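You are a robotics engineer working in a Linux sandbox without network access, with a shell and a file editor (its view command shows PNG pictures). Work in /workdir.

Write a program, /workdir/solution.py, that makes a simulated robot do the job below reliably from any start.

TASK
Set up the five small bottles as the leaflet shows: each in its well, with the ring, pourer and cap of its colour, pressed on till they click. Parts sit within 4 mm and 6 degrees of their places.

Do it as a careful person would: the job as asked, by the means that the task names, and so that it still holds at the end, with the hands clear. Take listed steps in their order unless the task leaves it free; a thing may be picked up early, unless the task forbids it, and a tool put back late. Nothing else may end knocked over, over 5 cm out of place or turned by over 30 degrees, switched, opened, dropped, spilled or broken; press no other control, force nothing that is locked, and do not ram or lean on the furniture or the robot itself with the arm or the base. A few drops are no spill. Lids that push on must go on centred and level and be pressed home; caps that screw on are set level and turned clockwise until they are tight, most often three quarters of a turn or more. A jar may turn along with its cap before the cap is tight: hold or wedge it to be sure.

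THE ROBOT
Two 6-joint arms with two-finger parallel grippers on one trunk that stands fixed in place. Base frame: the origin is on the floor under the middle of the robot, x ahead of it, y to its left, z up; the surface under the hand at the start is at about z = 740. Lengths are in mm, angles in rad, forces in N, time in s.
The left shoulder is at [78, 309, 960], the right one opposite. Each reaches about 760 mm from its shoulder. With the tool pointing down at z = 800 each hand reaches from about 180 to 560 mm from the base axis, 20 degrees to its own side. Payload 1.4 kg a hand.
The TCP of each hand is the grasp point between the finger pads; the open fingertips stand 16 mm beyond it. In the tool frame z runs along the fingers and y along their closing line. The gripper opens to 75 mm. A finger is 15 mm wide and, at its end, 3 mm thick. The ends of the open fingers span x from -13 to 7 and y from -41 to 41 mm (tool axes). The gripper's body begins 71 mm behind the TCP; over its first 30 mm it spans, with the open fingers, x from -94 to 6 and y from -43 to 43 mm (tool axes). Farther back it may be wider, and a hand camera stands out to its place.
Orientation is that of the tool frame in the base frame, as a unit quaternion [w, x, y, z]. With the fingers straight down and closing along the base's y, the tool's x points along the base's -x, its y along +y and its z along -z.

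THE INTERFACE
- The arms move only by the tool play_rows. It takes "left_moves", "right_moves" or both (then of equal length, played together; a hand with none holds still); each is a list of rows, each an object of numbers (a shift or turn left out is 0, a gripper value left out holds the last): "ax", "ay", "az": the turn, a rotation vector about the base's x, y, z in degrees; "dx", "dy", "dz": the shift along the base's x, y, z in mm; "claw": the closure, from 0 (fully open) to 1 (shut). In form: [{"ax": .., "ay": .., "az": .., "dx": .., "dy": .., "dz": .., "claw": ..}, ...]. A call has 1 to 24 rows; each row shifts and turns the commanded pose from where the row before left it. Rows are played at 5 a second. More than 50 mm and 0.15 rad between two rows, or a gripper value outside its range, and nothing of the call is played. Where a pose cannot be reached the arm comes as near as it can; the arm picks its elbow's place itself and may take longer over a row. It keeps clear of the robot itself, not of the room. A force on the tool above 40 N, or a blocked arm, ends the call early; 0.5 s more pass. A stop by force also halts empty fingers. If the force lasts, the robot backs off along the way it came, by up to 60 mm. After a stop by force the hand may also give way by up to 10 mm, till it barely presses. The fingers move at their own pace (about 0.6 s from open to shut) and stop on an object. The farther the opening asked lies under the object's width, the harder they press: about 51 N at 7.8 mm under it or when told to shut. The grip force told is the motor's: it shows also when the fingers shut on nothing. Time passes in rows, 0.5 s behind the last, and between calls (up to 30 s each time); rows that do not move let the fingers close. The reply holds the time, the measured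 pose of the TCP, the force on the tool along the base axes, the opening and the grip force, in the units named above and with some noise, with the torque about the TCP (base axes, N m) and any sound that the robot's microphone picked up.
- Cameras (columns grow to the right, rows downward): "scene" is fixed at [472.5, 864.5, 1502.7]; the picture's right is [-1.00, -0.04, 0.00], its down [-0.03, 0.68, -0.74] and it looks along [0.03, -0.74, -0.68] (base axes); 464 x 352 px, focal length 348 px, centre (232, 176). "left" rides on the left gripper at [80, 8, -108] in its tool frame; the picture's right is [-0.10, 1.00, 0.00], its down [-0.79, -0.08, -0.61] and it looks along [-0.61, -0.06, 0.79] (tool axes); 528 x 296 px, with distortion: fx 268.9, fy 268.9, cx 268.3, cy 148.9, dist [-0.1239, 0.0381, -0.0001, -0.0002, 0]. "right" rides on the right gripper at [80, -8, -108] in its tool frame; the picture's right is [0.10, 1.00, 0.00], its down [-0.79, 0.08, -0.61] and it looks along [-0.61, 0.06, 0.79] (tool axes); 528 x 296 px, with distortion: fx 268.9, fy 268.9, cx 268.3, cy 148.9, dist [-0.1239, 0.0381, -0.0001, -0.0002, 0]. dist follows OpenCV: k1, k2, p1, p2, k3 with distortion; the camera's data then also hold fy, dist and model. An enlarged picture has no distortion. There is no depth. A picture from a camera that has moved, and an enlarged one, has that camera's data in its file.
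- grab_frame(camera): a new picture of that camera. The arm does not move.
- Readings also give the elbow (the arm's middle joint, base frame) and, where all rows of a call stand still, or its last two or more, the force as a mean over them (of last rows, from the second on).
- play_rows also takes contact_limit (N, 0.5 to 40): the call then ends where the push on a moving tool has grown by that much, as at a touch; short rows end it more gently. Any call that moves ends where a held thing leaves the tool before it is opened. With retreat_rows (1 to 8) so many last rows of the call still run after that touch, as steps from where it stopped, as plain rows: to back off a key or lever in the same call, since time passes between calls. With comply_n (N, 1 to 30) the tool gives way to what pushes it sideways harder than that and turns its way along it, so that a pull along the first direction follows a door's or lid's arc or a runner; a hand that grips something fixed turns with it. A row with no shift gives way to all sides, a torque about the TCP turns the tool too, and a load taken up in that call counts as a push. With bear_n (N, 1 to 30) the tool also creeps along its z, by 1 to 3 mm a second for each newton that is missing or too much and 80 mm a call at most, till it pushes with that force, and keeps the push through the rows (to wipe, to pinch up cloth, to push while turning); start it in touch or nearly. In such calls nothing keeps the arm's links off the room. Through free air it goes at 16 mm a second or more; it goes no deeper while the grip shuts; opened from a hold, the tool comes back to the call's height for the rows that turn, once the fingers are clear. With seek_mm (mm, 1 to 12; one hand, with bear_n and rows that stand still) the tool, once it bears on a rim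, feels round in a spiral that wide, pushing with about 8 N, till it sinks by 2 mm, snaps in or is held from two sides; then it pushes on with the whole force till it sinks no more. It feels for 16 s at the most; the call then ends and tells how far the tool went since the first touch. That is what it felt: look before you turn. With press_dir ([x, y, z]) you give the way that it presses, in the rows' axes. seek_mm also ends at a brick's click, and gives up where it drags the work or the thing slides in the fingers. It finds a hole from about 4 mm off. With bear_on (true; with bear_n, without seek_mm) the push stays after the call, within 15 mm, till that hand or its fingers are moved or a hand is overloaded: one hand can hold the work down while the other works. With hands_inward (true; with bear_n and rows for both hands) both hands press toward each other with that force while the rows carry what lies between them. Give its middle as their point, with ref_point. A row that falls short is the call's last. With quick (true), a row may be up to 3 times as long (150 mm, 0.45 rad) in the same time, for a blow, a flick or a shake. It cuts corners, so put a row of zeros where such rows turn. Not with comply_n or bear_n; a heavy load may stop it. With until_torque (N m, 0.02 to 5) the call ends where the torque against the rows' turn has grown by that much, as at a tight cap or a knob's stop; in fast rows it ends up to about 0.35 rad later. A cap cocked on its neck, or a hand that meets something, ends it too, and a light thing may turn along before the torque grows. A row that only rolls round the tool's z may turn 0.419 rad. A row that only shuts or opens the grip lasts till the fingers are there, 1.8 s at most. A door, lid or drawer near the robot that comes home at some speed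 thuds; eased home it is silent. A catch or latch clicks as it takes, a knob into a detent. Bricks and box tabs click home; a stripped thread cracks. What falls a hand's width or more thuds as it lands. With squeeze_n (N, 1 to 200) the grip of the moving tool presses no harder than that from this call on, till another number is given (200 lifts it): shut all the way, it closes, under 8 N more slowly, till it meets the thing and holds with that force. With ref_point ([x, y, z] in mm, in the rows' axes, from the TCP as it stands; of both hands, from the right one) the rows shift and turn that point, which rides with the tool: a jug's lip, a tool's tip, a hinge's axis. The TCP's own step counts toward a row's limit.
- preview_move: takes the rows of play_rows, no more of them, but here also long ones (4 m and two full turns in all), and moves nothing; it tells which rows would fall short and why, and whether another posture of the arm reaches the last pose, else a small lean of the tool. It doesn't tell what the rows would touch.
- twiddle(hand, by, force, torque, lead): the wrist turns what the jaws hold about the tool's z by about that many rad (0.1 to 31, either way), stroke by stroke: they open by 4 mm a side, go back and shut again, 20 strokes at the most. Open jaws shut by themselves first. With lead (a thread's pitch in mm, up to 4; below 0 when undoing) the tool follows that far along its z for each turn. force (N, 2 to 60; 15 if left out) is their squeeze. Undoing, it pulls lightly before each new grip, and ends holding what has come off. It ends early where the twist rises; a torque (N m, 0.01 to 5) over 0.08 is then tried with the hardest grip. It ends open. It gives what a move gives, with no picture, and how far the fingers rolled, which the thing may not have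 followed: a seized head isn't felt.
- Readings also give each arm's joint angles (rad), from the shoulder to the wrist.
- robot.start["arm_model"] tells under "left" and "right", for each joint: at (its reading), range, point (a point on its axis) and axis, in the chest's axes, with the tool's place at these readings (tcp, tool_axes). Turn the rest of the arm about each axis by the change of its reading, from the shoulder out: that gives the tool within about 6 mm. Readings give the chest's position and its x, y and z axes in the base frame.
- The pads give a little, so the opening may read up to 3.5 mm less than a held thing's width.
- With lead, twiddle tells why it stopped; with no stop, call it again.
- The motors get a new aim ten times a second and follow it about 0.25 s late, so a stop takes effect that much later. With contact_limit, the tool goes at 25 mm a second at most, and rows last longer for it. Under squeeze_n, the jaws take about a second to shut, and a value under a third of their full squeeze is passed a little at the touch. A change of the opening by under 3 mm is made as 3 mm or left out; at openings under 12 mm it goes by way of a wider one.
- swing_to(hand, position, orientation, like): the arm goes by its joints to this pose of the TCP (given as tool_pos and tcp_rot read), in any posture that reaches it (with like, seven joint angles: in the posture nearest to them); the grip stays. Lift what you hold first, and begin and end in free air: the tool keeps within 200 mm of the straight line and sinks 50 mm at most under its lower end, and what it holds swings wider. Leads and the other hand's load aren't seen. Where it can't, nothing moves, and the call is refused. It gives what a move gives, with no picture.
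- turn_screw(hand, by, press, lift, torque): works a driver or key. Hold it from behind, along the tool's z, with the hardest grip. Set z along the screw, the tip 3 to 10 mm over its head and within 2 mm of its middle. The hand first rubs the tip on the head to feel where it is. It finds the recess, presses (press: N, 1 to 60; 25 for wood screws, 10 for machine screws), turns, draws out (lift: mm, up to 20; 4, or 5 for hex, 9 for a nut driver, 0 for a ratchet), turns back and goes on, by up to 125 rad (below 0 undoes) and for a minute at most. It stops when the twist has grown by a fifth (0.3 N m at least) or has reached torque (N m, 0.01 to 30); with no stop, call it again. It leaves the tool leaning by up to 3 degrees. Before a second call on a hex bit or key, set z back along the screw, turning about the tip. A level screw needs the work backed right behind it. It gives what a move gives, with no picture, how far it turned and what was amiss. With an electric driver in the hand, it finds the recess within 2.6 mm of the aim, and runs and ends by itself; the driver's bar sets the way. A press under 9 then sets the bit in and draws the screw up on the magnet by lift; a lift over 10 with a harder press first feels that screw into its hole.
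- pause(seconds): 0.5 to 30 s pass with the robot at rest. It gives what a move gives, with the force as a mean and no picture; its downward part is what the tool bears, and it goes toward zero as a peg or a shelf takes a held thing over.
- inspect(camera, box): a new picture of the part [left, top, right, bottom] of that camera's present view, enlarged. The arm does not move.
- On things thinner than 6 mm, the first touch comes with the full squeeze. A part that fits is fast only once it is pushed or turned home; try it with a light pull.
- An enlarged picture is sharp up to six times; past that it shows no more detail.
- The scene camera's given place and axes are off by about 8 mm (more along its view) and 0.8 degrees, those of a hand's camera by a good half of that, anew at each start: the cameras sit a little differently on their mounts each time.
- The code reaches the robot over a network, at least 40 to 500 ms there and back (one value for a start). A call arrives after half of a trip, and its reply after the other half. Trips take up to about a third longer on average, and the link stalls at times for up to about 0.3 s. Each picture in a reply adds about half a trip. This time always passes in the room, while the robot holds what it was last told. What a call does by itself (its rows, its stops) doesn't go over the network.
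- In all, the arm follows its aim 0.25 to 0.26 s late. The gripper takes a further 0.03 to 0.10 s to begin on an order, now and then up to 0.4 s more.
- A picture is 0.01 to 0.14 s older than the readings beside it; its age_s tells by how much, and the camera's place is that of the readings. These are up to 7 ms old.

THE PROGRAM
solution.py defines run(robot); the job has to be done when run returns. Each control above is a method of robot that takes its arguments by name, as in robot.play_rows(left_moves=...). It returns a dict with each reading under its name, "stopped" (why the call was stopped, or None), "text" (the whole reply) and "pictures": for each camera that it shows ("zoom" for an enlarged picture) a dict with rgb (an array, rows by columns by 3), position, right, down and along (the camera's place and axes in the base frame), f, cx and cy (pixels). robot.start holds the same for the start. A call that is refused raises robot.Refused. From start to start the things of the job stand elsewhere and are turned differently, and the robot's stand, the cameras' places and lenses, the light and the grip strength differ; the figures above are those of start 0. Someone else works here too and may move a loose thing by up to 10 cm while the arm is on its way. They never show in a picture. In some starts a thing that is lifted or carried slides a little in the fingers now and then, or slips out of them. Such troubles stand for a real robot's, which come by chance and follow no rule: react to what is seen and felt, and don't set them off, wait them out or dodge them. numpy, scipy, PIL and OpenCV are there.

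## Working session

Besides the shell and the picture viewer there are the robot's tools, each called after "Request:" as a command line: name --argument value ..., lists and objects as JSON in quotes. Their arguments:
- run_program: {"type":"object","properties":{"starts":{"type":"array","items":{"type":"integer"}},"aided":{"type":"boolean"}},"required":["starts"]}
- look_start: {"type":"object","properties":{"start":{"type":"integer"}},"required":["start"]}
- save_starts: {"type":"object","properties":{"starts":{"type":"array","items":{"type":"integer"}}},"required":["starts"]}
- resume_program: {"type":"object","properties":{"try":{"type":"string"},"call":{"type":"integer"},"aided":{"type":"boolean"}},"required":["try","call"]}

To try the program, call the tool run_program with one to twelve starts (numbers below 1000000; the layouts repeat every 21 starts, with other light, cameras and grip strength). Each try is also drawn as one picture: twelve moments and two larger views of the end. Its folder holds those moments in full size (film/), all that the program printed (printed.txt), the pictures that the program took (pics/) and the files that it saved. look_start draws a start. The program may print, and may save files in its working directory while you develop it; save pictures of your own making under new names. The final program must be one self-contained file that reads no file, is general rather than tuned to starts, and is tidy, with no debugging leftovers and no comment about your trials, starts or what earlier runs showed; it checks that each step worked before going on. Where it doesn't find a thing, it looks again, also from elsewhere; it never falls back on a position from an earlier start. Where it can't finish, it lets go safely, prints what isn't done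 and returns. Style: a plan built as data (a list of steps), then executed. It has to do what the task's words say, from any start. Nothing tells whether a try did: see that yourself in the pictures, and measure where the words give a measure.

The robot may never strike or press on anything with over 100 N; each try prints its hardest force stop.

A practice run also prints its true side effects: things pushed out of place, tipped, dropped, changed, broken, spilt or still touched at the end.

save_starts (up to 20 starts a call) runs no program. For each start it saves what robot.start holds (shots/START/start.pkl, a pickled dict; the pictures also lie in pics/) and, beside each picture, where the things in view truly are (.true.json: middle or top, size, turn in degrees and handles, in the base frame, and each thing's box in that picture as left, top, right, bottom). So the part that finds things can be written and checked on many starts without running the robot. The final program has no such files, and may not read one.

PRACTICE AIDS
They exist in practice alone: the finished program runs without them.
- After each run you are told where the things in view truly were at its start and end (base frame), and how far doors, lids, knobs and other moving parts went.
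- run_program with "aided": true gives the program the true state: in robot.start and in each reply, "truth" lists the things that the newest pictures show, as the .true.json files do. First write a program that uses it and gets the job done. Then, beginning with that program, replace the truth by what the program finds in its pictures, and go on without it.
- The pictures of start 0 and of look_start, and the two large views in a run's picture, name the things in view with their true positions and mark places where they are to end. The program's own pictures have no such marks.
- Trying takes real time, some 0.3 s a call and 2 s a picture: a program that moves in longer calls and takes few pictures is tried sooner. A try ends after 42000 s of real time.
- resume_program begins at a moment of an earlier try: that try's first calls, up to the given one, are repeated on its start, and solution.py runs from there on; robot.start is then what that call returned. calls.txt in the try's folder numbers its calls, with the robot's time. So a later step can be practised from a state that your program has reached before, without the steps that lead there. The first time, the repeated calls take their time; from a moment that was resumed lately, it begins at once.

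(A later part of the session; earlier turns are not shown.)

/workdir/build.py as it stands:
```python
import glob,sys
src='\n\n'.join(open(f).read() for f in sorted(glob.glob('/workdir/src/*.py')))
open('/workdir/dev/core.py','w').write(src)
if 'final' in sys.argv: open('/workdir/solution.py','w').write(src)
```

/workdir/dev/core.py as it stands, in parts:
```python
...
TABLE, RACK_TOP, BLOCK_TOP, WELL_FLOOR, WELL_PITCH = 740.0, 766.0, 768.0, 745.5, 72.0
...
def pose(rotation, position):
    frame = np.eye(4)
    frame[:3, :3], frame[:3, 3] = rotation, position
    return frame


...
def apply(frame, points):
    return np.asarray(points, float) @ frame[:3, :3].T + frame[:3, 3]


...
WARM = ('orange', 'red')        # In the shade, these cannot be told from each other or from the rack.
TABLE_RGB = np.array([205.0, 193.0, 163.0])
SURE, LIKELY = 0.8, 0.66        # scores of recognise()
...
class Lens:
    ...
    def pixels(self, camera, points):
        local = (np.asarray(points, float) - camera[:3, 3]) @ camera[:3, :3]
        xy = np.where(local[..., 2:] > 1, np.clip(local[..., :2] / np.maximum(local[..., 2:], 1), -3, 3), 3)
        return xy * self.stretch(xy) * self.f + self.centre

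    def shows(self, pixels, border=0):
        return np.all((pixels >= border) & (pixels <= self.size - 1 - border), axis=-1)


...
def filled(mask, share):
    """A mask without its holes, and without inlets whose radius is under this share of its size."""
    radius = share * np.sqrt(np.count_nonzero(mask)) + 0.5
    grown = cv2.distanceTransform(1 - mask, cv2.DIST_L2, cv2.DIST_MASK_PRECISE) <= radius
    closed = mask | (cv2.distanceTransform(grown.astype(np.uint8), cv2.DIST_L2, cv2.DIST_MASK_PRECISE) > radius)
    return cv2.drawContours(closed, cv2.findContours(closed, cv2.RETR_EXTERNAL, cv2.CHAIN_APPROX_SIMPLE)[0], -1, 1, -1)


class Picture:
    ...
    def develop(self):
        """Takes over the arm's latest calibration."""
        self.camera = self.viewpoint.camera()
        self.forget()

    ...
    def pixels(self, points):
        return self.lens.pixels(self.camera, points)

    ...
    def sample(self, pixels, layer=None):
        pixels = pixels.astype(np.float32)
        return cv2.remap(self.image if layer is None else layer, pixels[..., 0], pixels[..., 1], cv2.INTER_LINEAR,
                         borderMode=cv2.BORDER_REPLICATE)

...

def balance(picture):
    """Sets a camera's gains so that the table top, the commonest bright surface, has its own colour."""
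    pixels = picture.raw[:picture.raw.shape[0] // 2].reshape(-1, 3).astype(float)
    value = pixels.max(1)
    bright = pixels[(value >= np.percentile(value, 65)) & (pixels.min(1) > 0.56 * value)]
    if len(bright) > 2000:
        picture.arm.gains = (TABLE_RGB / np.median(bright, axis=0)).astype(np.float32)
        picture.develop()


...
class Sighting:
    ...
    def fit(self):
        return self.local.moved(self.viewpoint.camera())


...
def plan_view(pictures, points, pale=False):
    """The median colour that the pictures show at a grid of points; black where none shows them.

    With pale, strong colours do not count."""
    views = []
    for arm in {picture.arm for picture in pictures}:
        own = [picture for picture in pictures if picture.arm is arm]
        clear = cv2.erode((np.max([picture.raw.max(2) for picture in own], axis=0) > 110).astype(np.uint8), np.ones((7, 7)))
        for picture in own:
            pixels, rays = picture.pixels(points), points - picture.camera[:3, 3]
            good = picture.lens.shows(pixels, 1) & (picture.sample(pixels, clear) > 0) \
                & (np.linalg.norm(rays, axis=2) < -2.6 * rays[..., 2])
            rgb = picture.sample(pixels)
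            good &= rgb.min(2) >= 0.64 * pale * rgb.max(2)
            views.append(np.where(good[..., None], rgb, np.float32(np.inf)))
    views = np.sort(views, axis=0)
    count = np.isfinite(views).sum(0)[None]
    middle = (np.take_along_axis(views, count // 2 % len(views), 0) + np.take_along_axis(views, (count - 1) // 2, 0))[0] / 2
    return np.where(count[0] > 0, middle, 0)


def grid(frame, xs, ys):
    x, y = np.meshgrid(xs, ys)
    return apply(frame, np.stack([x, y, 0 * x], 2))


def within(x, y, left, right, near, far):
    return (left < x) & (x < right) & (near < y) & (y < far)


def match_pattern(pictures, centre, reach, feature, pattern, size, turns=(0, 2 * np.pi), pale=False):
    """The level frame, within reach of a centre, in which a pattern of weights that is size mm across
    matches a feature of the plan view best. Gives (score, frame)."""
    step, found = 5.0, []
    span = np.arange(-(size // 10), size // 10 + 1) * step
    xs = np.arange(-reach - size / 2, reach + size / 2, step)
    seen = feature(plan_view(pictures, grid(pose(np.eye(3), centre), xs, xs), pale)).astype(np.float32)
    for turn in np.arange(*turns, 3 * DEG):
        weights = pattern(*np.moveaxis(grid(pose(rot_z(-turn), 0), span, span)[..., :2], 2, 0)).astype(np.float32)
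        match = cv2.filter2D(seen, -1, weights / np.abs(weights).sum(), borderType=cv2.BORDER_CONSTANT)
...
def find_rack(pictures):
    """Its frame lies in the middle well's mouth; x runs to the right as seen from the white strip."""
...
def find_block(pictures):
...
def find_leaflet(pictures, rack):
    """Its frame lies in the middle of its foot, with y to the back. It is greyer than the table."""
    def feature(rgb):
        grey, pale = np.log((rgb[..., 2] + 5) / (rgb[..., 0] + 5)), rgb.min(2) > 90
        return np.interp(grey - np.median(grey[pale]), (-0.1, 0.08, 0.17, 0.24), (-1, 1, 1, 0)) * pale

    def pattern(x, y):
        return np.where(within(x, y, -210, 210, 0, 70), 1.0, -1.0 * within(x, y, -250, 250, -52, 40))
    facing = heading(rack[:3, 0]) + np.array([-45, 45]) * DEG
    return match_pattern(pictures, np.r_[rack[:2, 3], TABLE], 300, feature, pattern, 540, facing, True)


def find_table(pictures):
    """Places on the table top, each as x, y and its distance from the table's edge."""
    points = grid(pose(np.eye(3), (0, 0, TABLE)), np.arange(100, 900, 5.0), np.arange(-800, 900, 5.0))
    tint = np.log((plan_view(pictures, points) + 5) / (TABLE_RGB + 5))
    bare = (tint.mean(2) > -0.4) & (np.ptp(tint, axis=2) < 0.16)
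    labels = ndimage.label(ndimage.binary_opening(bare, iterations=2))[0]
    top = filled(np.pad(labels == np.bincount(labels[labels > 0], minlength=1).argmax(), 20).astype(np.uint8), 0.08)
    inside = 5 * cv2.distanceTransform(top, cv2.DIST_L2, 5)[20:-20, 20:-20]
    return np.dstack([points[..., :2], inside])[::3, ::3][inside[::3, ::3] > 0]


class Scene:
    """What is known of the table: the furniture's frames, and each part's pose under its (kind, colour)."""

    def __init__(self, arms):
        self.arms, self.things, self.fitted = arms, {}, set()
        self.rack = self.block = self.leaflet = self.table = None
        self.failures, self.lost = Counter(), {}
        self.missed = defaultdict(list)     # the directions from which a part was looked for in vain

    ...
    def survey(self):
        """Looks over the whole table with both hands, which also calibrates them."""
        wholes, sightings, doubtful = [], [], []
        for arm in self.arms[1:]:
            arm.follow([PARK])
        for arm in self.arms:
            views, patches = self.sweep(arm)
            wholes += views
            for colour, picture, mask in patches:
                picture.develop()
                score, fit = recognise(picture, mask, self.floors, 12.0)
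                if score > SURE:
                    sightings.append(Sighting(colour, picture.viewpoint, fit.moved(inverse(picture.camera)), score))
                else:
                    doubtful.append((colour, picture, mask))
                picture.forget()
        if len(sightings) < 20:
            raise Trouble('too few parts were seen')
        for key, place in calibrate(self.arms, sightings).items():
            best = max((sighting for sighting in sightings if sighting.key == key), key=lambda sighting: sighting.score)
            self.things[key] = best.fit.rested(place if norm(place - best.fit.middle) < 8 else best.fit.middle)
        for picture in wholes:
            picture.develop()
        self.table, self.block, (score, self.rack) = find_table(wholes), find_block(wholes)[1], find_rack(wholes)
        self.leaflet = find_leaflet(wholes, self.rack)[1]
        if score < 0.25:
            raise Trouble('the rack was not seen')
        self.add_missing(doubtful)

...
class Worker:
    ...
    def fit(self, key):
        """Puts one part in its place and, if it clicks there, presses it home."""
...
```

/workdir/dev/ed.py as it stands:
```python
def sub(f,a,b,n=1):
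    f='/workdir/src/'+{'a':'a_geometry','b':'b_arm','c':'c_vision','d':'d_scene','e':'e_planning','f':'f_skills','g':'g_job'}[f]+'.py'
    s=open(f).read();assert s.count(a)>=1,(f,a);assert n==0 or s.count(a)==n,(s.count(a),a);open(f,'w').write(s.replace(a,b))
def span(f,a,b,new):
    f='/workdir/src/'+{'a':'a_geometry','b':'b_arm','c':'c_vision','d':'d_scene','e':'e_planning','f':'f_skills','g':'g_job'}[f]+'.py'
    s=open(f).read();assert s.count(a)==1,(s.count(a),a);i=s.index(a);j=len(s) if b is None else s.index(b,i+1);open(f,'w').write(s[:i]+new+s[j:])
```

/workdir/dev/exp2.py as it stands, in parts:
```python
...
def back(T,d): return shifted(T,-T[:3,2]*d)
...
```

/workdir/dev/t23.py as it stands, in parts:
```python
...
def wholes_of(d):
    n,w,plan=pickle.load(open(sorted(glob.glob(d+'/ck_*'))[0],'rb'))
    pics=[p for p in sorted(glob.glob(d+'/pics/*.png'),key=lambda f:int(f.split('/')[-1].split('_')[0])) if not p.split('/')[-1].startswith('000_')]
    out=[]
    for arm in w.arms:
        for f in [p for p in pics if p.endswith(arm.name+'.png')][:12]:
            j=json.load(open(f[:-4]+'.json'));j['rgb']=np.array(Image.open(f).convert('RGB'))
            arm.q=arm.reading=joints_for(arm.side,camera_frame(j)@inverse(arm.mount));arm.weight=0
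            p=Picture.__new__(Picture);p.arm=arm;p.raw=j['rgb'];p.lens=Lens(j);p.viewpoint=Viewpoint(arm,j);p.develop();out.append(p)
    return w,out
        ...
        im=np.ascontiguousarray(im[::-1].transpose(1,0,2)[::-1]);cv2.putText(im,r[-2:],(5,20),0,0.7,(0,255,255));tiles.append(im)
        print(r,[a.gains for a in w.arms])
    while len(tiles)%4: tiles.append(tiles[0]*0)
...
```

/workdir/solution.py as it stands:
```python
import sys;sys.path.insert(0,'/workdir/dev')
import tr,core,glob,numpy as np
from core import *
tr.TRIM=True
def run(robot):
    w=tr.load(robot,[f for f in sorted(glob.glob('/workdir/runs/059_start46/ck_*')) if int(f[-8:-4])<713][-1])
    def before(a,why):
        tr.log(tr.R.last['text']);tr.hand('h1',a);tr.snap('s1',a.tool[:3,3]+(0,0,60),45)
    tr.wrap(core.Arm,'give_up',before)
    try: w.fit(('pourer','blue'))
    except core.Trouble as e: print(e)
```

View /workdir/pics/sheet.png

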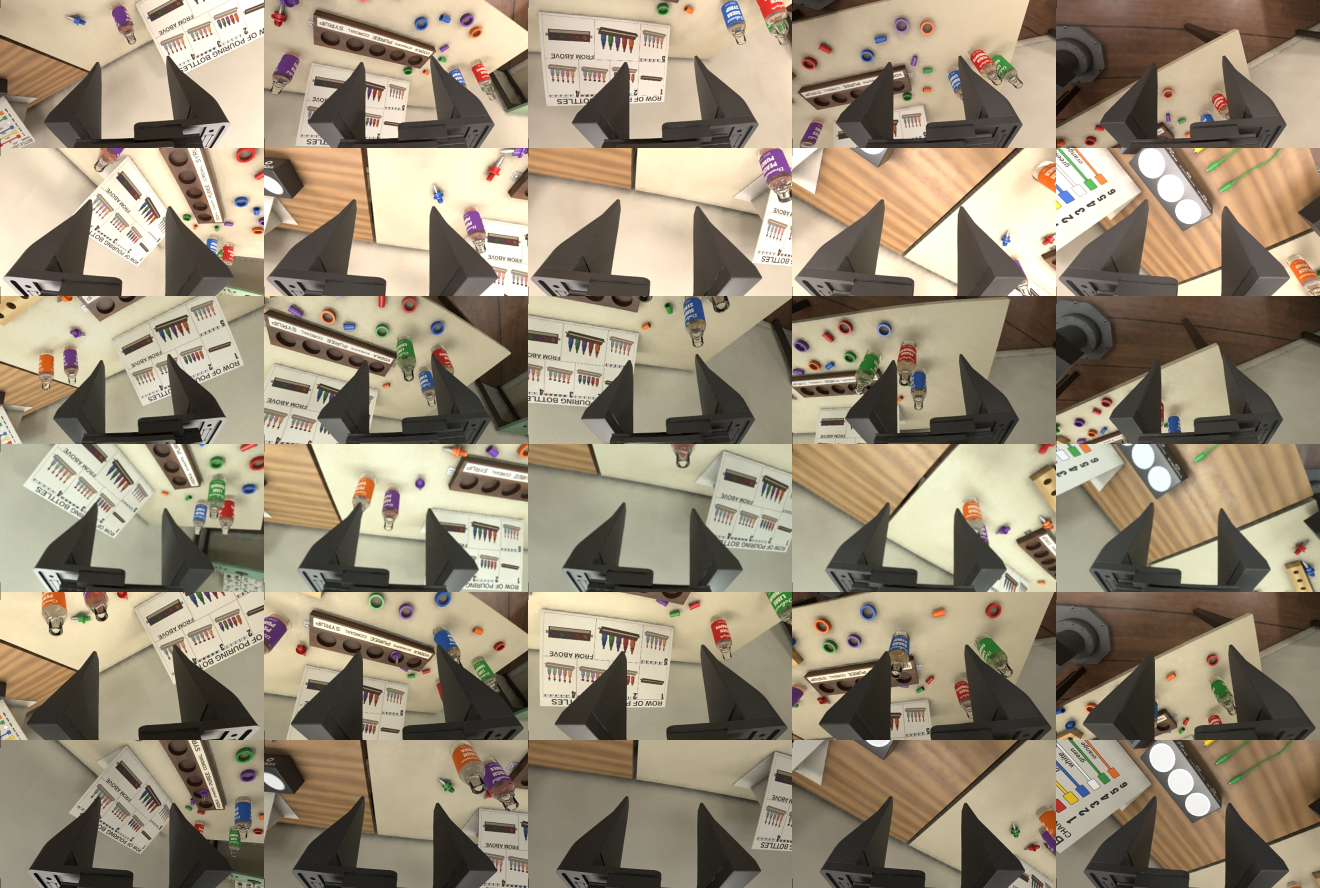

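```bash
cd /workdir/dev && cat > t25.py <<'EOF'
from t23 import *
np.set_printoptions(precision=2)
def samples(p):
    px=p.pixels(grid(pose(np.eye(3),(0,0,TABLE)),np.arange(250,650,8.),np.arange(-350,450,8.)))
    rgb=p.sample(px,p.raw)[p.lens.shows(px)].astype(float)
    return rgb[(rgb.min(1)>0.56*rgb.max(1))&(rgb.max(1)>100)]
for r in sys.argv[1:]:
    w,P=wholes_of('/workdir/runs/'+r)
    for ps in (P[:12],P[12:]):
        out=[]
        for n in (1,2,12):
            s=np.vstack([samples(p) for p in ps[:n]]);u=s[s.max(1)<248]
            if len(u)<20: out.append((len(u),));continue
            ch=np.median(u/u[:,1:2],axis=0);g=TABLE_RGB/(ch*np.median(s[:,1]))
            out.append((len(u),g/ps[0].arm.gains))
        print(r[-2:],ps[0].arm.name[0],ps[0].arm.gains,*out)
EOF
python3 t25.py $(cd ../runs; ls -d 059* 051* 048*)
```

```text
23 l [1.06 1.08 1.1 ] (1209, array([1., 1., 1.])) (3514, array([1.03, 1.03, 1.03])) (16223, array([1.1, 1.1, 1.1]))
23 r [1.2  1.27 1.34] (1142, array([1.  , 1.01, 1.04])) (3513, array([0.94, 0.95, 0.97])) (16154, array([0.89, 0.9 , 0.93]))
24 l [0.94 0.96 1.01] (1493, array([1.02, 1.03, 1.04])) (4122, array([1.03, 1.04, 1.04])) (19993, array([1.12, 1.12, 1.13]))
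24 r [1.   0.99 0.98] (1497, array([1.02, 1.04, 1.08])) (3993, array([1.04, 1.05, 1.09])) (16474, array([0.98, 0.99, 1.03]))
25 l [1.43 1.3  1.15] (1167, array([0.99, 1.  , 1.02])) (3774, array([0.97, 0.98, 1.  ])) (16569, array([0.99, 1.  , 1.02]))
25 r [1.17 1.14 1.07] (1282, array([1.02, 1.02, 1.05])) (3791, array([1.04, 1.04, 1.06])) (16854, array([1.04, 1.05, 1.07]))
27 l [1.   1.   0.99] (1119, array([1.05, 1.06, 1.07])) (3458, array([1.13, 1.14, 1.15])) (16777, array([1.11, 1.12, 1.14]))
27 r [1.37 1.32 1.22] (1318, array([1.05, 1.07, 1.16])) (3548, array([1.  , 1.01, 1.09])) (14099, array([0.96, 0.98, 1.05]))
29 l [0.95 0.96 0.95] (1347, array([1.04, 1.06, 1.09])) (3960, array([1.12, 1.13, 1.16])) (18738, array([1.13, 1.14, 1.18]))
29 r [0.93 1.04 1.09] (1305, array([1.07, 1.09, 1.12])) (3370, array([1.  , 1.02, 1.04])) (13681, array([1.  , 1.01, 1.03]))
30 l [1.03 1.07 1.1 ] (1543, array([1.01, 1.02, 1.02])) (3930, array([1.08, 1.08, 1.08])) (20019, array([1.1, 1.1, 1.1]))
30 r [1.07 1.1  1.11] (1492, array([1.06, 1.08, 1.14])) (3931, array([1.  , 1.02, 1.07])) (17630, array([0.99, 1.01, 1.06]))
32 l [1.   1.01 1.01] (1676, array([1.01, 1.02, 1.03])) (3979, array([1.03, 1.05, 1.06])) (18901, array([1.14, 1.15, 1.16]))
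32 r [1.31 1.27 1.19] (1275, array([1.04, 1.05, 1.1 ])) (3775, array([0.93, 0.94, 0.98])) (18193, array([0.9 , 0.91, 0.95]))
34 l [1.02 1.07 1.09] (1218, array([1.01, 1.02, 1.04])) (3620, array([1.02, 1.03, 1.05])) (17908, array([1.07, 1.08, 1.11]))
34 r [0.96 0.97 0.94] (1630, array([1.05, 1.06, 1.1 ])) (4438, array([1.06, 1.06, 1.1 ])) (17231, array([1.06, 1.06, 1.1 ]))
36 l [0.9  0.87 0.86] (1635, array([1.01, 1.01, 1.02])) (4223, array([1.07, 1.08, 1.1 ])) (21567, array([1.13, 1.15, 1.18]))
36 r [0.9  0.84 0.8 ] (1405, array([1.12, 1.15, 1.22])) (4353, array([1.09, 1.11, 1.17])) (18369, array([1.07, 1.09, 1.14]))
37 l [0.9  0.9  0.89] (1493, array([1.02, 1.03, 1.04])) (4108, array([1.11, 1.11, 1.13])) (19459, array([1.2 , 1.21, 1.22]))
37 r [0.97 0.94 0.89] (1650, array([1.05, 1.07, 1.11])) (4214, array([1.03, 1.04, 1.08])) (19316, array([1.03, 1.05, 1.08]))
38 l [1.02 1.02 1.  ] (1353, array([1.03, 1.03, 1.04])) (3624, array([1.11, 1.11, 1.12])) (16913, array([1.16, 1.16, 1.17]))
38 r [1.27 1.25 1.22] (1392, array([1.08, 1.09, 1.14])) (3800, array([1.04, 1.05, 1.09])) (15663, array([1.03, 1.04, 1.08]))
39 l [0.94 0.93 0.88] (1310, array([1.01, 1.01, 1.05])) (4236, array([1.07, 1.08, 1.13])) (19265, array([1.1 , 1.12, 1.16]))
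39 r [1.06 1.08 0.99] (1306, array([1.12, 1.15, 1.26])) (3874, array([1.09, 1.12, 1.21])) (15692, array([0.98, 1.01, 1.09]))
40 l [1.1  1.11 1.09] (1470, array([1.02, 1.02, 1.02])) (3838, array([1.09, 1.09, 1.09])) (17427, array([1.16, 1.15, 1.16]))
40 r [1.23 1.21 1.12] (1293, array([1.07, 1.08, 1.14])) (3557, array([1.  , 1.01, 1.06])) (16856, array([0.97, 0.99, 1.04]))
42 l [0.96 0.97 0.95] (1011, array([1.06, 1.05, 1.07])) (3402, array([1.18, 1.17, 1.19])) (15805, array([1.17, 1.16, 1.18]))
42 r [1.08 1.12 1.12] (1274, array([1.1 , 1.12, 1.17])) (3698, array([0.99, 1.01, 1.04])) (15029, array([0.94, 0.96, 0.99]))
46 l [0.8  0.78 0.71] (1212, array([1.16, 1.24, 1.36])) (4073, array([1.24, 1.33, 1.46])) (18712, array([1.26, 1.36, 1.49]))
46 r [0.8  0.78 0.77] (741, array([0.97, 1.07, 1.1 ])) (1514, array([0.93, 1.01, 1.03])) (4941, array([0.91, 0.98, 0.99]))
48 l [1.   0.94 0.87] (1211, array([1.02, 1.03, 1.05])) (3585, array([1.03, 1.04, 1.06])) (16585, array([1.15, 1.16, 1.18]))
48 r [1.24 1.18 1.09] (1402, array([1.06, 1.08, 1.12])) (3867, array([0.99, 1.01, 1.04])) (15860, array([0.99, 1.01, 1.04]))
49 l [1.23 1.18 1.18] (1527, array([1.03, 1.04, 1.05])) (4125, array([1.01, 1.01, 1.03])) (18263, array([1.04, 1.05, 1.07]))
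49 r [1.23 1.18 1.12] (1130, array([1.04, 1.06, 1.11])) (3688, array([0.98, 0.99, 1.04])) (16392, array([0.98, 0.99, 1.04]))
50 l [0.85 0.87 0.91] (1235, array([1.03, 1.04, 1.05])) (3798, array([1.11, 1.12, 1.13])) (18115, array([1.19, 1.2 , 1.22]))
50 r [1.08 1.1  1.12] (1311, array([1.07, 1.09, 1.12])) (3583, array([1.02, 1.04, 1.06])) (14776, array([1.02, 1.04, 1.07]))
52 l [0.83 0.85 0.88] (944, array([1.01, 1.01, 1.02])) (3285, array([1.07, 1.07, 1.08])) (17363, array([1.21, 1.21, 1.21]))
52 r [1.16 1.14 1.12] (1284, array([1.02, 1.04, 1.08])) (3785, array([1.04, 1.06, 1.1 ])) (17472, array([0.98, 1.01, 1.04]))
53 l [0.93 0.98 1.06] (1707, array([1.01, 1.01, 1.01])) (4280, array([1.02, 1.02, 1.02])) (19691, array([1.08, 1.08, 1.08]))
53 r [1.1  1.12 1.11] (1265, array([1.01, 1.02, 1.06])) (3694, array([1.  , 1.01, 1.05])) (15759, array([0.95, 0.96, 1.  ]))
55 l [1.1  1.09 1.11] (1244, array([1.01, 1.02, 1.03])) (3550, array([1.02, 1.04, 1.05])) (16783, array([1.08, 1.09, 1.11]))
55 r [1.15 1.23 1.29] (1415, array([1.04, 1.05, 1.1 ])) (3866, array([1.  , 1.01, 1.05])) (15915, array([0.98, 0.99, 1.03]))
56 l [1.02 0.98 0.89] (1503, array([1.02, 1.02, 1.03])) (3811, array([1.18, 1.18, 1.2 ])) (17728, array([1.2 , 1.19, 1.21]))
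56 r [0.97 0.96 0.92] (1647, array([1.1 , 1.13, 1.19])) (4235, array([1.1 , 1.12, 1.18])) (18290, array([1.16, 1.19, 1.25]))
```

```bash
cd /workdir/dev && cat > e1.py <<'EOF'
from ed import *
sub('c','TABLE_RGB = np.array([205.0, 193.0, 163.0])','TABLE_RGB = np.array([198.0, 184.0, 152.0])')
span('c','def balance(picture):','FAN = ','''def grid(frame, xs, ys):
    x, y = np.meshgrid(xs, ys)
    return apply(frame, np.stack([x, y, 0 * x], 2))


def balance(picture):
    """Sets a camera's gains so that the table top before the robot has its own colour."""
    pixels = picture.pixels(grid(pose(np.eye(3), (0, 0, TABLE)), np.arange(250, 650, 6.0), np.arange(-350, 450, 6.0)))
    rgb = picture.sample(pixels, picture.raw)[picture.lens.shows(pixels)].astype(float)
    pale = rgb[(rgb.min(1) > 0.56 * rgb.max(1)) & (rgb.max(1) > 100)]
    unclipped = pale[pale.max(1) < 248]
    if len(unclipped) > 100:
        colour = np.median(unclipped / unclipped[:, 1:2], axis=0) * np.median(pale[:, 1])
        picture.arm.gains = (TABLE_RGB / colour).astype(np.float32)
        picture.develop()


''')
sub('d','''def grid(frame, xs, ys):
    x, y = np.meshgrid(xs, ys)
    return apply(frame, np.stack([x, y, 0 * x], 2))


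''','')
span('d','def find_table(pictures):','class Scene','''def find_table(pictures, parts):
    """Places on the table top, bare or among the parts, each as x, y and its distance from the table's edge."""
    points = grid(pose(np.eye(3), (0, 0, TABLE)), np.arange(100, 900, 5.0), np.arange(-800, 900, 5.0))
    tint = np.log((plan_view(pictures, points) + 5) / (TABLE_RGB + 5))
    bare = ((tint.mean(2) > -0.42) & (np.ptp(tint, axis=2) < 0.16)).astype(np.uint8)
    cv2.fillConvexPoly(bare, cv2.convexHull(np.int32([(fit.origin - points[0, 0])[:2] / 5 for fit in parts])), 1)
    labels = ndimage.label(ndimage.binary_opening(bare, iterations=2))[0]
    top = filled(np.pad(labels == np.bincount(labels[labels > 0], minlength=1).argmax(), 20).astype(np.uint8), 0.08)
    inside = 5 * cv2.distanceTransform(top, cv2.DIST_L2, 5)[20:-20, 20:-20]
    return np.dstack([points[..., :2], inside])[::3, ::3][inside[::3, ::3] > 0]


''')
sub('d','''        self.table, self.block, (score, self.rack) = find_table(wholes), find_block(wholes)[1], find_rack(wholes)
''','''        self.table = find_table(wholes, self.things.values())
        self.block, (score, self.rack) = find_block(wholes)[1], find_rack(wholes)
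''')
EOF
python3 e1.py && cd .. && python3 build.py && cd dev && sed -i 's/p.develop();out.append(p)/p.develop();out.append(p)\n        balance(out[-12]);[p.develop() for p in out]/' t23.py && cat >> t23.py <<'EOF'
EOF
sed -i "s/        print(r,\[a.gains for a in w.arms\])/        S=w.scene;sr,rk=find_rack(P);sb,bl=find_block(P);sl,lf=find_leaflet(P,rk);print(r,'rack %.2f'%sr,rk[:2,3]-S.rack[:2,3],'block %.2f'%sb,bl[:2,3]-S.block[:2,3],'leaflet %.2f'%sl,lf[:2,3]-S.leaflet[:2,3],'%.0f'%((heading(lf[:3,0])-heading(S.leaflet[:3,0]))\/DEG))/" t23.py && python3 t23.py $(cd ../runs; ls -d 059* 051* 048*)
```

```text
048_start23 rack 0.55 [-0.2 -0.5] block 0.75 [-0.3  0.7] leaflet 0.45 [-0.8 -1.7] 0
048_start24 rack 0.53 [-0.2 -0.9] block 0.68 [-0.9  0.3] leaflet 0.42 [0.5 1.3] -0
048_start25 rack 0.51 [-0.3 -0.7] block 0.74 [-0.3  0.2] leaflet 0.43 [0.3 1.1] -0
048_start27 rack 0.57 [-0.3 -0.2] block 0.73 [-0.3  1.1] leaflet 0.44 [-1.2 -0.9] -1
048_start29 rack 0.57 [-0.1  0. ] block 0.64 [-0.4  0.1] leaflet 0.44 [0.1 0.9] -0
048_start30 rack 0.55 [-0.4 -0. ] block 0.75 [-0.5  0.1] leaflet 0.43 [-0.9 -0.4] 0
051_start32 rack 0.55 [-0.1 -0.4] block 0.66 [-0.1 -0. ] leaflet 0.43 [-0.4 -1.3] -0
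051_start34 rack 0.56 [-0.3 -0.3] block 0.70 [-0.2  0.4] leaflet 0.43 [-0.6  1.6] -0
051_start36 rack 0.52 [-0.3 -0.5] block 0.69 [-0.2 -0.1] leaflet 0.38 [2.7 2.2] -1
051_start37 rack 0.53 [-0.1 -0.3] block 0.68 [-0.5 -0.5] leaflet 0.43 [-0.5 -1.4] -0
051_start38 rack 0.57 [-0.3 -0. ] block 0.76 [0.1 0.7] leaflet 0.43 [-0.7 -0.9] 0
051_start39 rack 0.57 [-0.3 -0. ] block 0.68 [-0.1  0.1] leaflet 0.46 [-1.3  0.8] 1
051_start40 rack 0.54 [-0.1 -0. ] block 0.70 [0. 0.] leaflet 0.43 [ 0.2 -0.9] -0
051_start42 rack 0.57 [-0.3 -1. ] block 0.60 [ 0.3 -1. ] leaflet 0.46 [-0.7 -2.3] 0
059_start46 rack 0.53 [-0.2 -0.6] block 0.65 [ 0.2 -0.1] leaflet 0.36 [-328. -206.] 0
059_start48 rack 0.57 [-0.1  0. ] block 0.77 [-0.4  0.2] leaflet 0.43 [0.1 1. ] 0
059_start49 rack 0.59 [-0.3  0. ] block 0.70 [-0.2  0.1] leaflet 0.44 [-1.1  2. ] -0
059_start50 rack 0.53 [-0.1 -0.1] block 0.65 [ 0.1 -0.2] leaflet 0.44 [ 0.1 -0. ] 0
059_start52 rack 0.51 [-0.2 -0.9] block 0.77 [-0.3  0.1] leaflet 0.41 [1.7 0.6] -1
059_start53 rack 0.54 [-0.  0.] block 0.72 [-0.9  0.3] leaflet 0.43 [-1.1 -1.2] 0
059_start55 rack 0.58 [ 0.  -0.2] block 0.76 [-0.1  0. ] leaflet 0.43 [0.7 1. ] -0
059_start56 rack 0.56 [-0.3 -0.3] block 0.81 [-0.2  0.1] leaflet 0.42 [-0.2  1.3] -0
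```

View /workdir/pics/sheet.png

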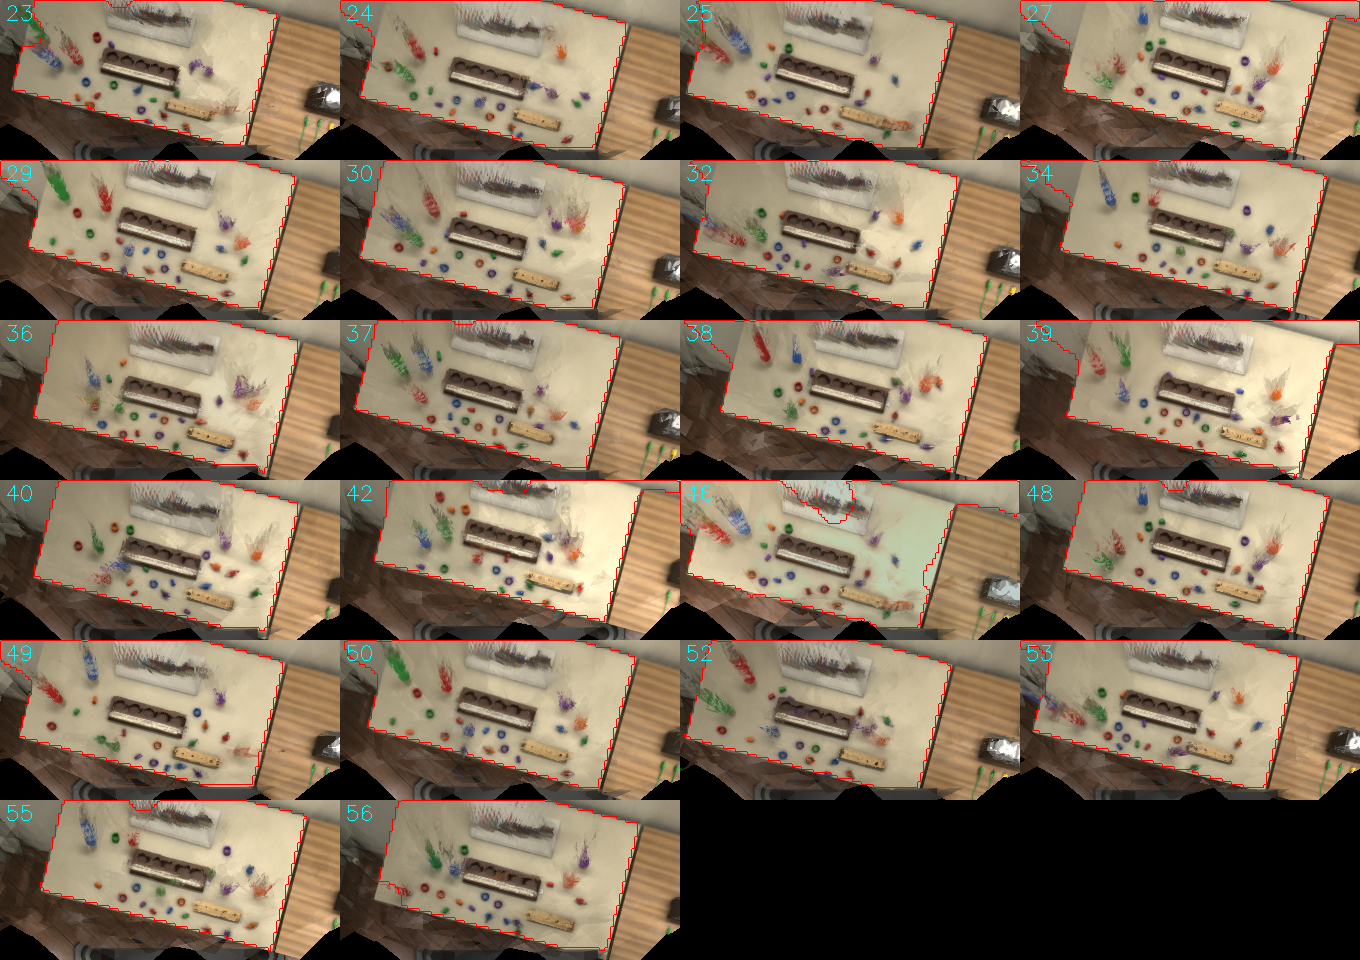

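```bash
cd /workdir/dev && cat > e1.py <<'EOF'
from ed import *
sub('d','''    With pale, strong colours do not count."""''','''    With pale, neither strong colours nor glare count."""''')
sub('d','''            good &= rgb.min(2) >= 0.64 * pale * rgb.max(2)
''','''            if pale:
                good &= (rgb.min(2) >= 0.64 * rgb.max(2)) & (picture.sample(pixels, picture.raw).max(2) < 250)
''')
EOF
python3 e1.py && cd .. && python3 build.py && cd dev && sed -i "s/'leaflet %.2f'%sl,/'leaflet %.2f'%sl,apply(inverse(rk),lf[:3,3])[:2],/" t23.py && python3 t23.py $(cd ../runs; ls -d 059* 051* 048*) | cut -d' ' -f1,9-
```

```text
048_start23  0.7] leaflet 0.45 [ -3.2 159.7] [-0.8 -1.7] 0
048_start24  0.3] leaflet 0.43 [ -1.1 158. ] [0.4 1.3] -0
048_start25  0.2] leaflet 0.43 [-11.3 158.7] [0.3 1.1] -0
048_start27  1.1] leaflet 0.44 [ -1.7 159.7] [-1.2 -0.9] -1
048_start29 0.64 [-0.4  0.1] leaflet 0.44 [ -2.6 160.4] [-0.  1.] -0
048_start30 [-0.5  0.1] leaflet 0.43 [ -1.2 157.8] [-0.9 -0.4] 0
051_start32 -0. ] leaflet 0.43 [ -7.6 156.6] [-0.4 -1.3] -0
051_start34  0.4] leaflet 0.43 [-39.8 154.8] [-0.4  1.6] -0
051_start36 -0.1] leaflet 0.38 [ -7.3 162.3] [2.8 2.4] -1
051_start37 -0.5] leaflet 0.43 [ -2.1 159. ] [-0.5 -1.4] -0
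051_start38 [0.1 0.7] leaflet 0.43 [ -6.3 157.8] [-0.7 -0.9] 0
051_start39 [-0.1  0.1] leaflet 0.46 [ -2.3 158.9] [-1.3  0.8] 1
051_start40 [0. 0.] leaflet 0.43 [ -1.5 157.1] [ 0.2 -0.9] -0
051_start42 [ 0.3 -1. ] leaflet 0.46 [ -0.5 160.8] [-0.7 -2.3] 0
059_start46 0.2 -0.1] leaflet 0.42 [-13.1 156.1] [-5.4  8.6] -2
059_start48 0.77 [-0.4  0.2] leaflet 0.43 [ -1.4 158.3] [0.1 1. ] 0
059_start49 0.70 [-0.2  0.1] leaflet 0.44 [  1.1 157.4] [-1.1  2. ] -0
059_start50 0.1 -0.2] leaflet 0.44 [ -2.4 160.1] [-0.  0.] 0
059_start52  0.1] leaflet 0.42 [ -1.5 157.6] [1.7 0.7] -1
059_start53 [-0.9  0.3] leaflet 0.43 [ -9.5 158.2] [-1.1 -1.2] 0
059_start55 0.76 [-0.1  0. ] leaflet 0.43 [-37.5 156.4] [0.7 1. ] -0
059_start56  0.1] leaflet 0.42 [ -1.8 157.1] [-0.2  1.3] -0
```

```bash
cd /workdir/dev && cat > e1.py <<'EOF'
from ed import *
sub('d',"    return match_pattern(pictures, np.r_[rack[:2, 3], TABLE], 300, feature, pattern, 540, facing, True)","    return match_pattern(pictures, apply(rack, (0, 190, TABLE - RACK_TOP)), 150, feature, pattern, 540, facing, True)")
sub('d','''"""Its frame lies in the middle of its foot, with y to the back. It is greyer than the table."""''','''"""It stands behind the rack and is greyer than the table. Its frame lies in the middle of its foot."""''')
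EOF
python3 e1.py; cd ..; python3 build.py; grep -c "met something" runs/05[189]*/trace.txt runs/048*/trace.txt 2>/dev/null | grep -v ':0'; grep -n -B12 -A6 "give up met something" runs/059_start49/trace.txt | cut -c1-220 | head -90
```

```text
runs/051_start32/trace.txt:4
runs/051_start37/trace.txt:1
runs/051_start39/trace.txt:7
runs/051_start42/trace.txt:1
runs/059_start46/trace.txt:8
runs/059_start49/trace.txt:6
runs/059_start52/trace.txt:4
runs/059_start53/trace.txt:4
291- 651   935  picked gap 21.0 pourer [11.9 -0.3  9.1] ax [-100    0    2] mis 0.07 cov 57
292- 651   935 put_in
293- 653   939 DROPPED ('pourer', 'purple') row 10 at [319.   -8.9 830.9] inland 121
294- 653   939    give up was stopped: test drop q [48.9 30.2 97.5 40.4 94.4  0.7] tool [324.7  -1.7 842.7] gap 0.0
295- 653   939 !! the purple pourer: the right arm was stopped: test drop
296- 656   943 search ('pourer', 'purple')
297- 661   949  found pourer [287.2  16.7 755.8] ax [ 50  81 -31] mis 0.05 cov 112
298- 661   949 pick ('pourer', 'purple') right 128 c6.9 gap16 relay
299- 665   959  measure pourer [287.2  17.  755.8] ax [ 50  81 -31] mis 0.04 cov 121 was [287.2  16.7 755.8]
300- 667   963  last look [ 53.4  32.1 109.4  21.4  88.6  -7. ]
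301- 668   963     refind pourer d [ 1.1  0.1 -0.1] tilt 0.4 mis 0.16 cov 59
302- 669   966    settle from [-5.3 -6.3 -6.6]
303: 673   970    give up met something q [ 53.4  36.2 106.9  19.   89.   -6.6] tool [300.6  34.7 772.6] gap 15.8
304- 673   970 !! the purple pourer: the right arm met something
305- 676   974 pick ('pourer', 'purple') right 108 c7.5 gap16 relay
306- 680   981  measure pourer [279.   22.  755.8] ax [ 64  70 -31] mis 0.04 cov 121 was [287.2  17.  755.8]
307- 682   983  measure pourer [279.   22.  755.8] ax [ 64  70 -31] mis 0.04 cov 121 was [279.   22.  755.8]
308- 684   987  last look [53.8 51.  74.6 57.5 90.3  4.6]
309- 685   987     refind pourer d [ 1.   0.1 -0.8] tilt 0.7 mis 0.03 cov 111
--
400- 845  1239     refind pourer d [-0.1  0.1  1.4] tilt 6.9 mis 0.19 cov 74
401- 846  1241  picked gap 20.6 pourer [13.9 -0.1  6.2] ax [-99   1  12] mis 0.19 cov 74
402- 846  1241 put_in
403- 846  1241 !! the blue pourer: it cannot be put in as it is held
404- 847  1242 put_down
405- 850  1247     refind pourer d [-0.  -0.   0.1] tilt 2.7 mis 0.04 cov 88
406- 855  1255  left at pourer [370.  160.  755.8] ax [ -7 -95 -31] mis 1.00 cov 0
407- 855  1255 pick ('pourer', 'blue') left 81 c0.3 gap40 
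408- 859  1260  measure pourer [369.  158.5 755.8] ax [ -8 -95 -31] mis 0.03 cov 118 was [370.  160.  755.8]
409- 861  1265  last look [ 45.4  50.4  86.8  60.4 111.2 -42.8]
410- 862  1265     refind pourer d [-0.  -0.7  0.2] tilt 1.0 mis 0.06 cov 127
411- 864  1268    settle from [-1.1  3.3 -5.3]
412: 868  1272    give up met something q [ 44.   53.   89.   56.1 111.8 -44.6] tool [369.  138.  763.6] gap 39.7
413- 868  1272 !! the blue pourer: the left arm met something
414- 871  1276 pick ('pourer', 'blue') left 81 c1.3 gap40 
415- 875  1281  measure pourer [369.8 159.  755.8] ax [ -8 -95 -31] mis 0.03 cov 118 was [369.  158.5 755.8]
416- 877  1285  last look [ 45.2  50.7  87.   59.9 111.4 -43.1]
417- 878  1285     refind pourer d [-0.6 -1.2  0.5] tilt 1.0 mis 0.06 cov 124
418- 880  1289    settle from [-0.3  3.7 -5.1]
419: 884  1293    give up met something q [ 44.   53.   89.   56.2 111.8 -44.5] tool [368.6 138.4 763.6] gap 39.7
420- 884  1293 !! the blue pourer: the left arm met something
421- 887  1297 ===== fit ('pourer', 'blue') real 1120
422- 887  1297 pick ('pourer', 'blue') left 90 c2.4 gap40 
423- 891  1302  measure pourer [369.6 158.8 755.8] ax [ -8 -95 -31] mis 0.04 cov 118 was [369.8 159.  755.8]
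424- 893  1306  last look [ 41.9  43.3  95.2  52.4 105.1 -48. ]
425- 894  1306     refind pourer d [-0.8 -1.   0.6] tilt 1.1 mis 0.04 cov 118
```

```bash
cd /workdir/dev && python3 t21.py 059_start46 059_start49 059_start52 051_start36 048_start25
```

```text
059_start46 left 6 [ 2.5  1.5 -3.8] [ 1.9  1.4 -3.9]
059_start46 right 6 [-7.4  5.6 15. ] [-8.2  5.8 14.3]
059_start49 left 6 [-1.1  3.3  5.7] [-1.1  3.1  5.8]
059_start49 right 6 [0.1 0.6 5.8] [-0.1  0.5  5.9]
059_start52 left 6 [-8.9 -1.2 10.3] [-9.2 -1.3 10.3]
059_start52 right 6 [-1.4 -2.   4.3] [-1.4 -2.   4.4]
051_start36 left 6 [ 9.6 -0.2 -9.6] [ 9.1 -0.4 -9.6]
051_start36 right 6 [ 6.8  3.3 -4.2] [ 6.3  3.3 -4. ]
048_start25 left 6 [ 1.9 -0.8  3. ] [ 2.1 -0.7  3. ]
048_start25 right 6 [-7.1 -0.9  5.8] [-7.7 -0.8  6.1]
```

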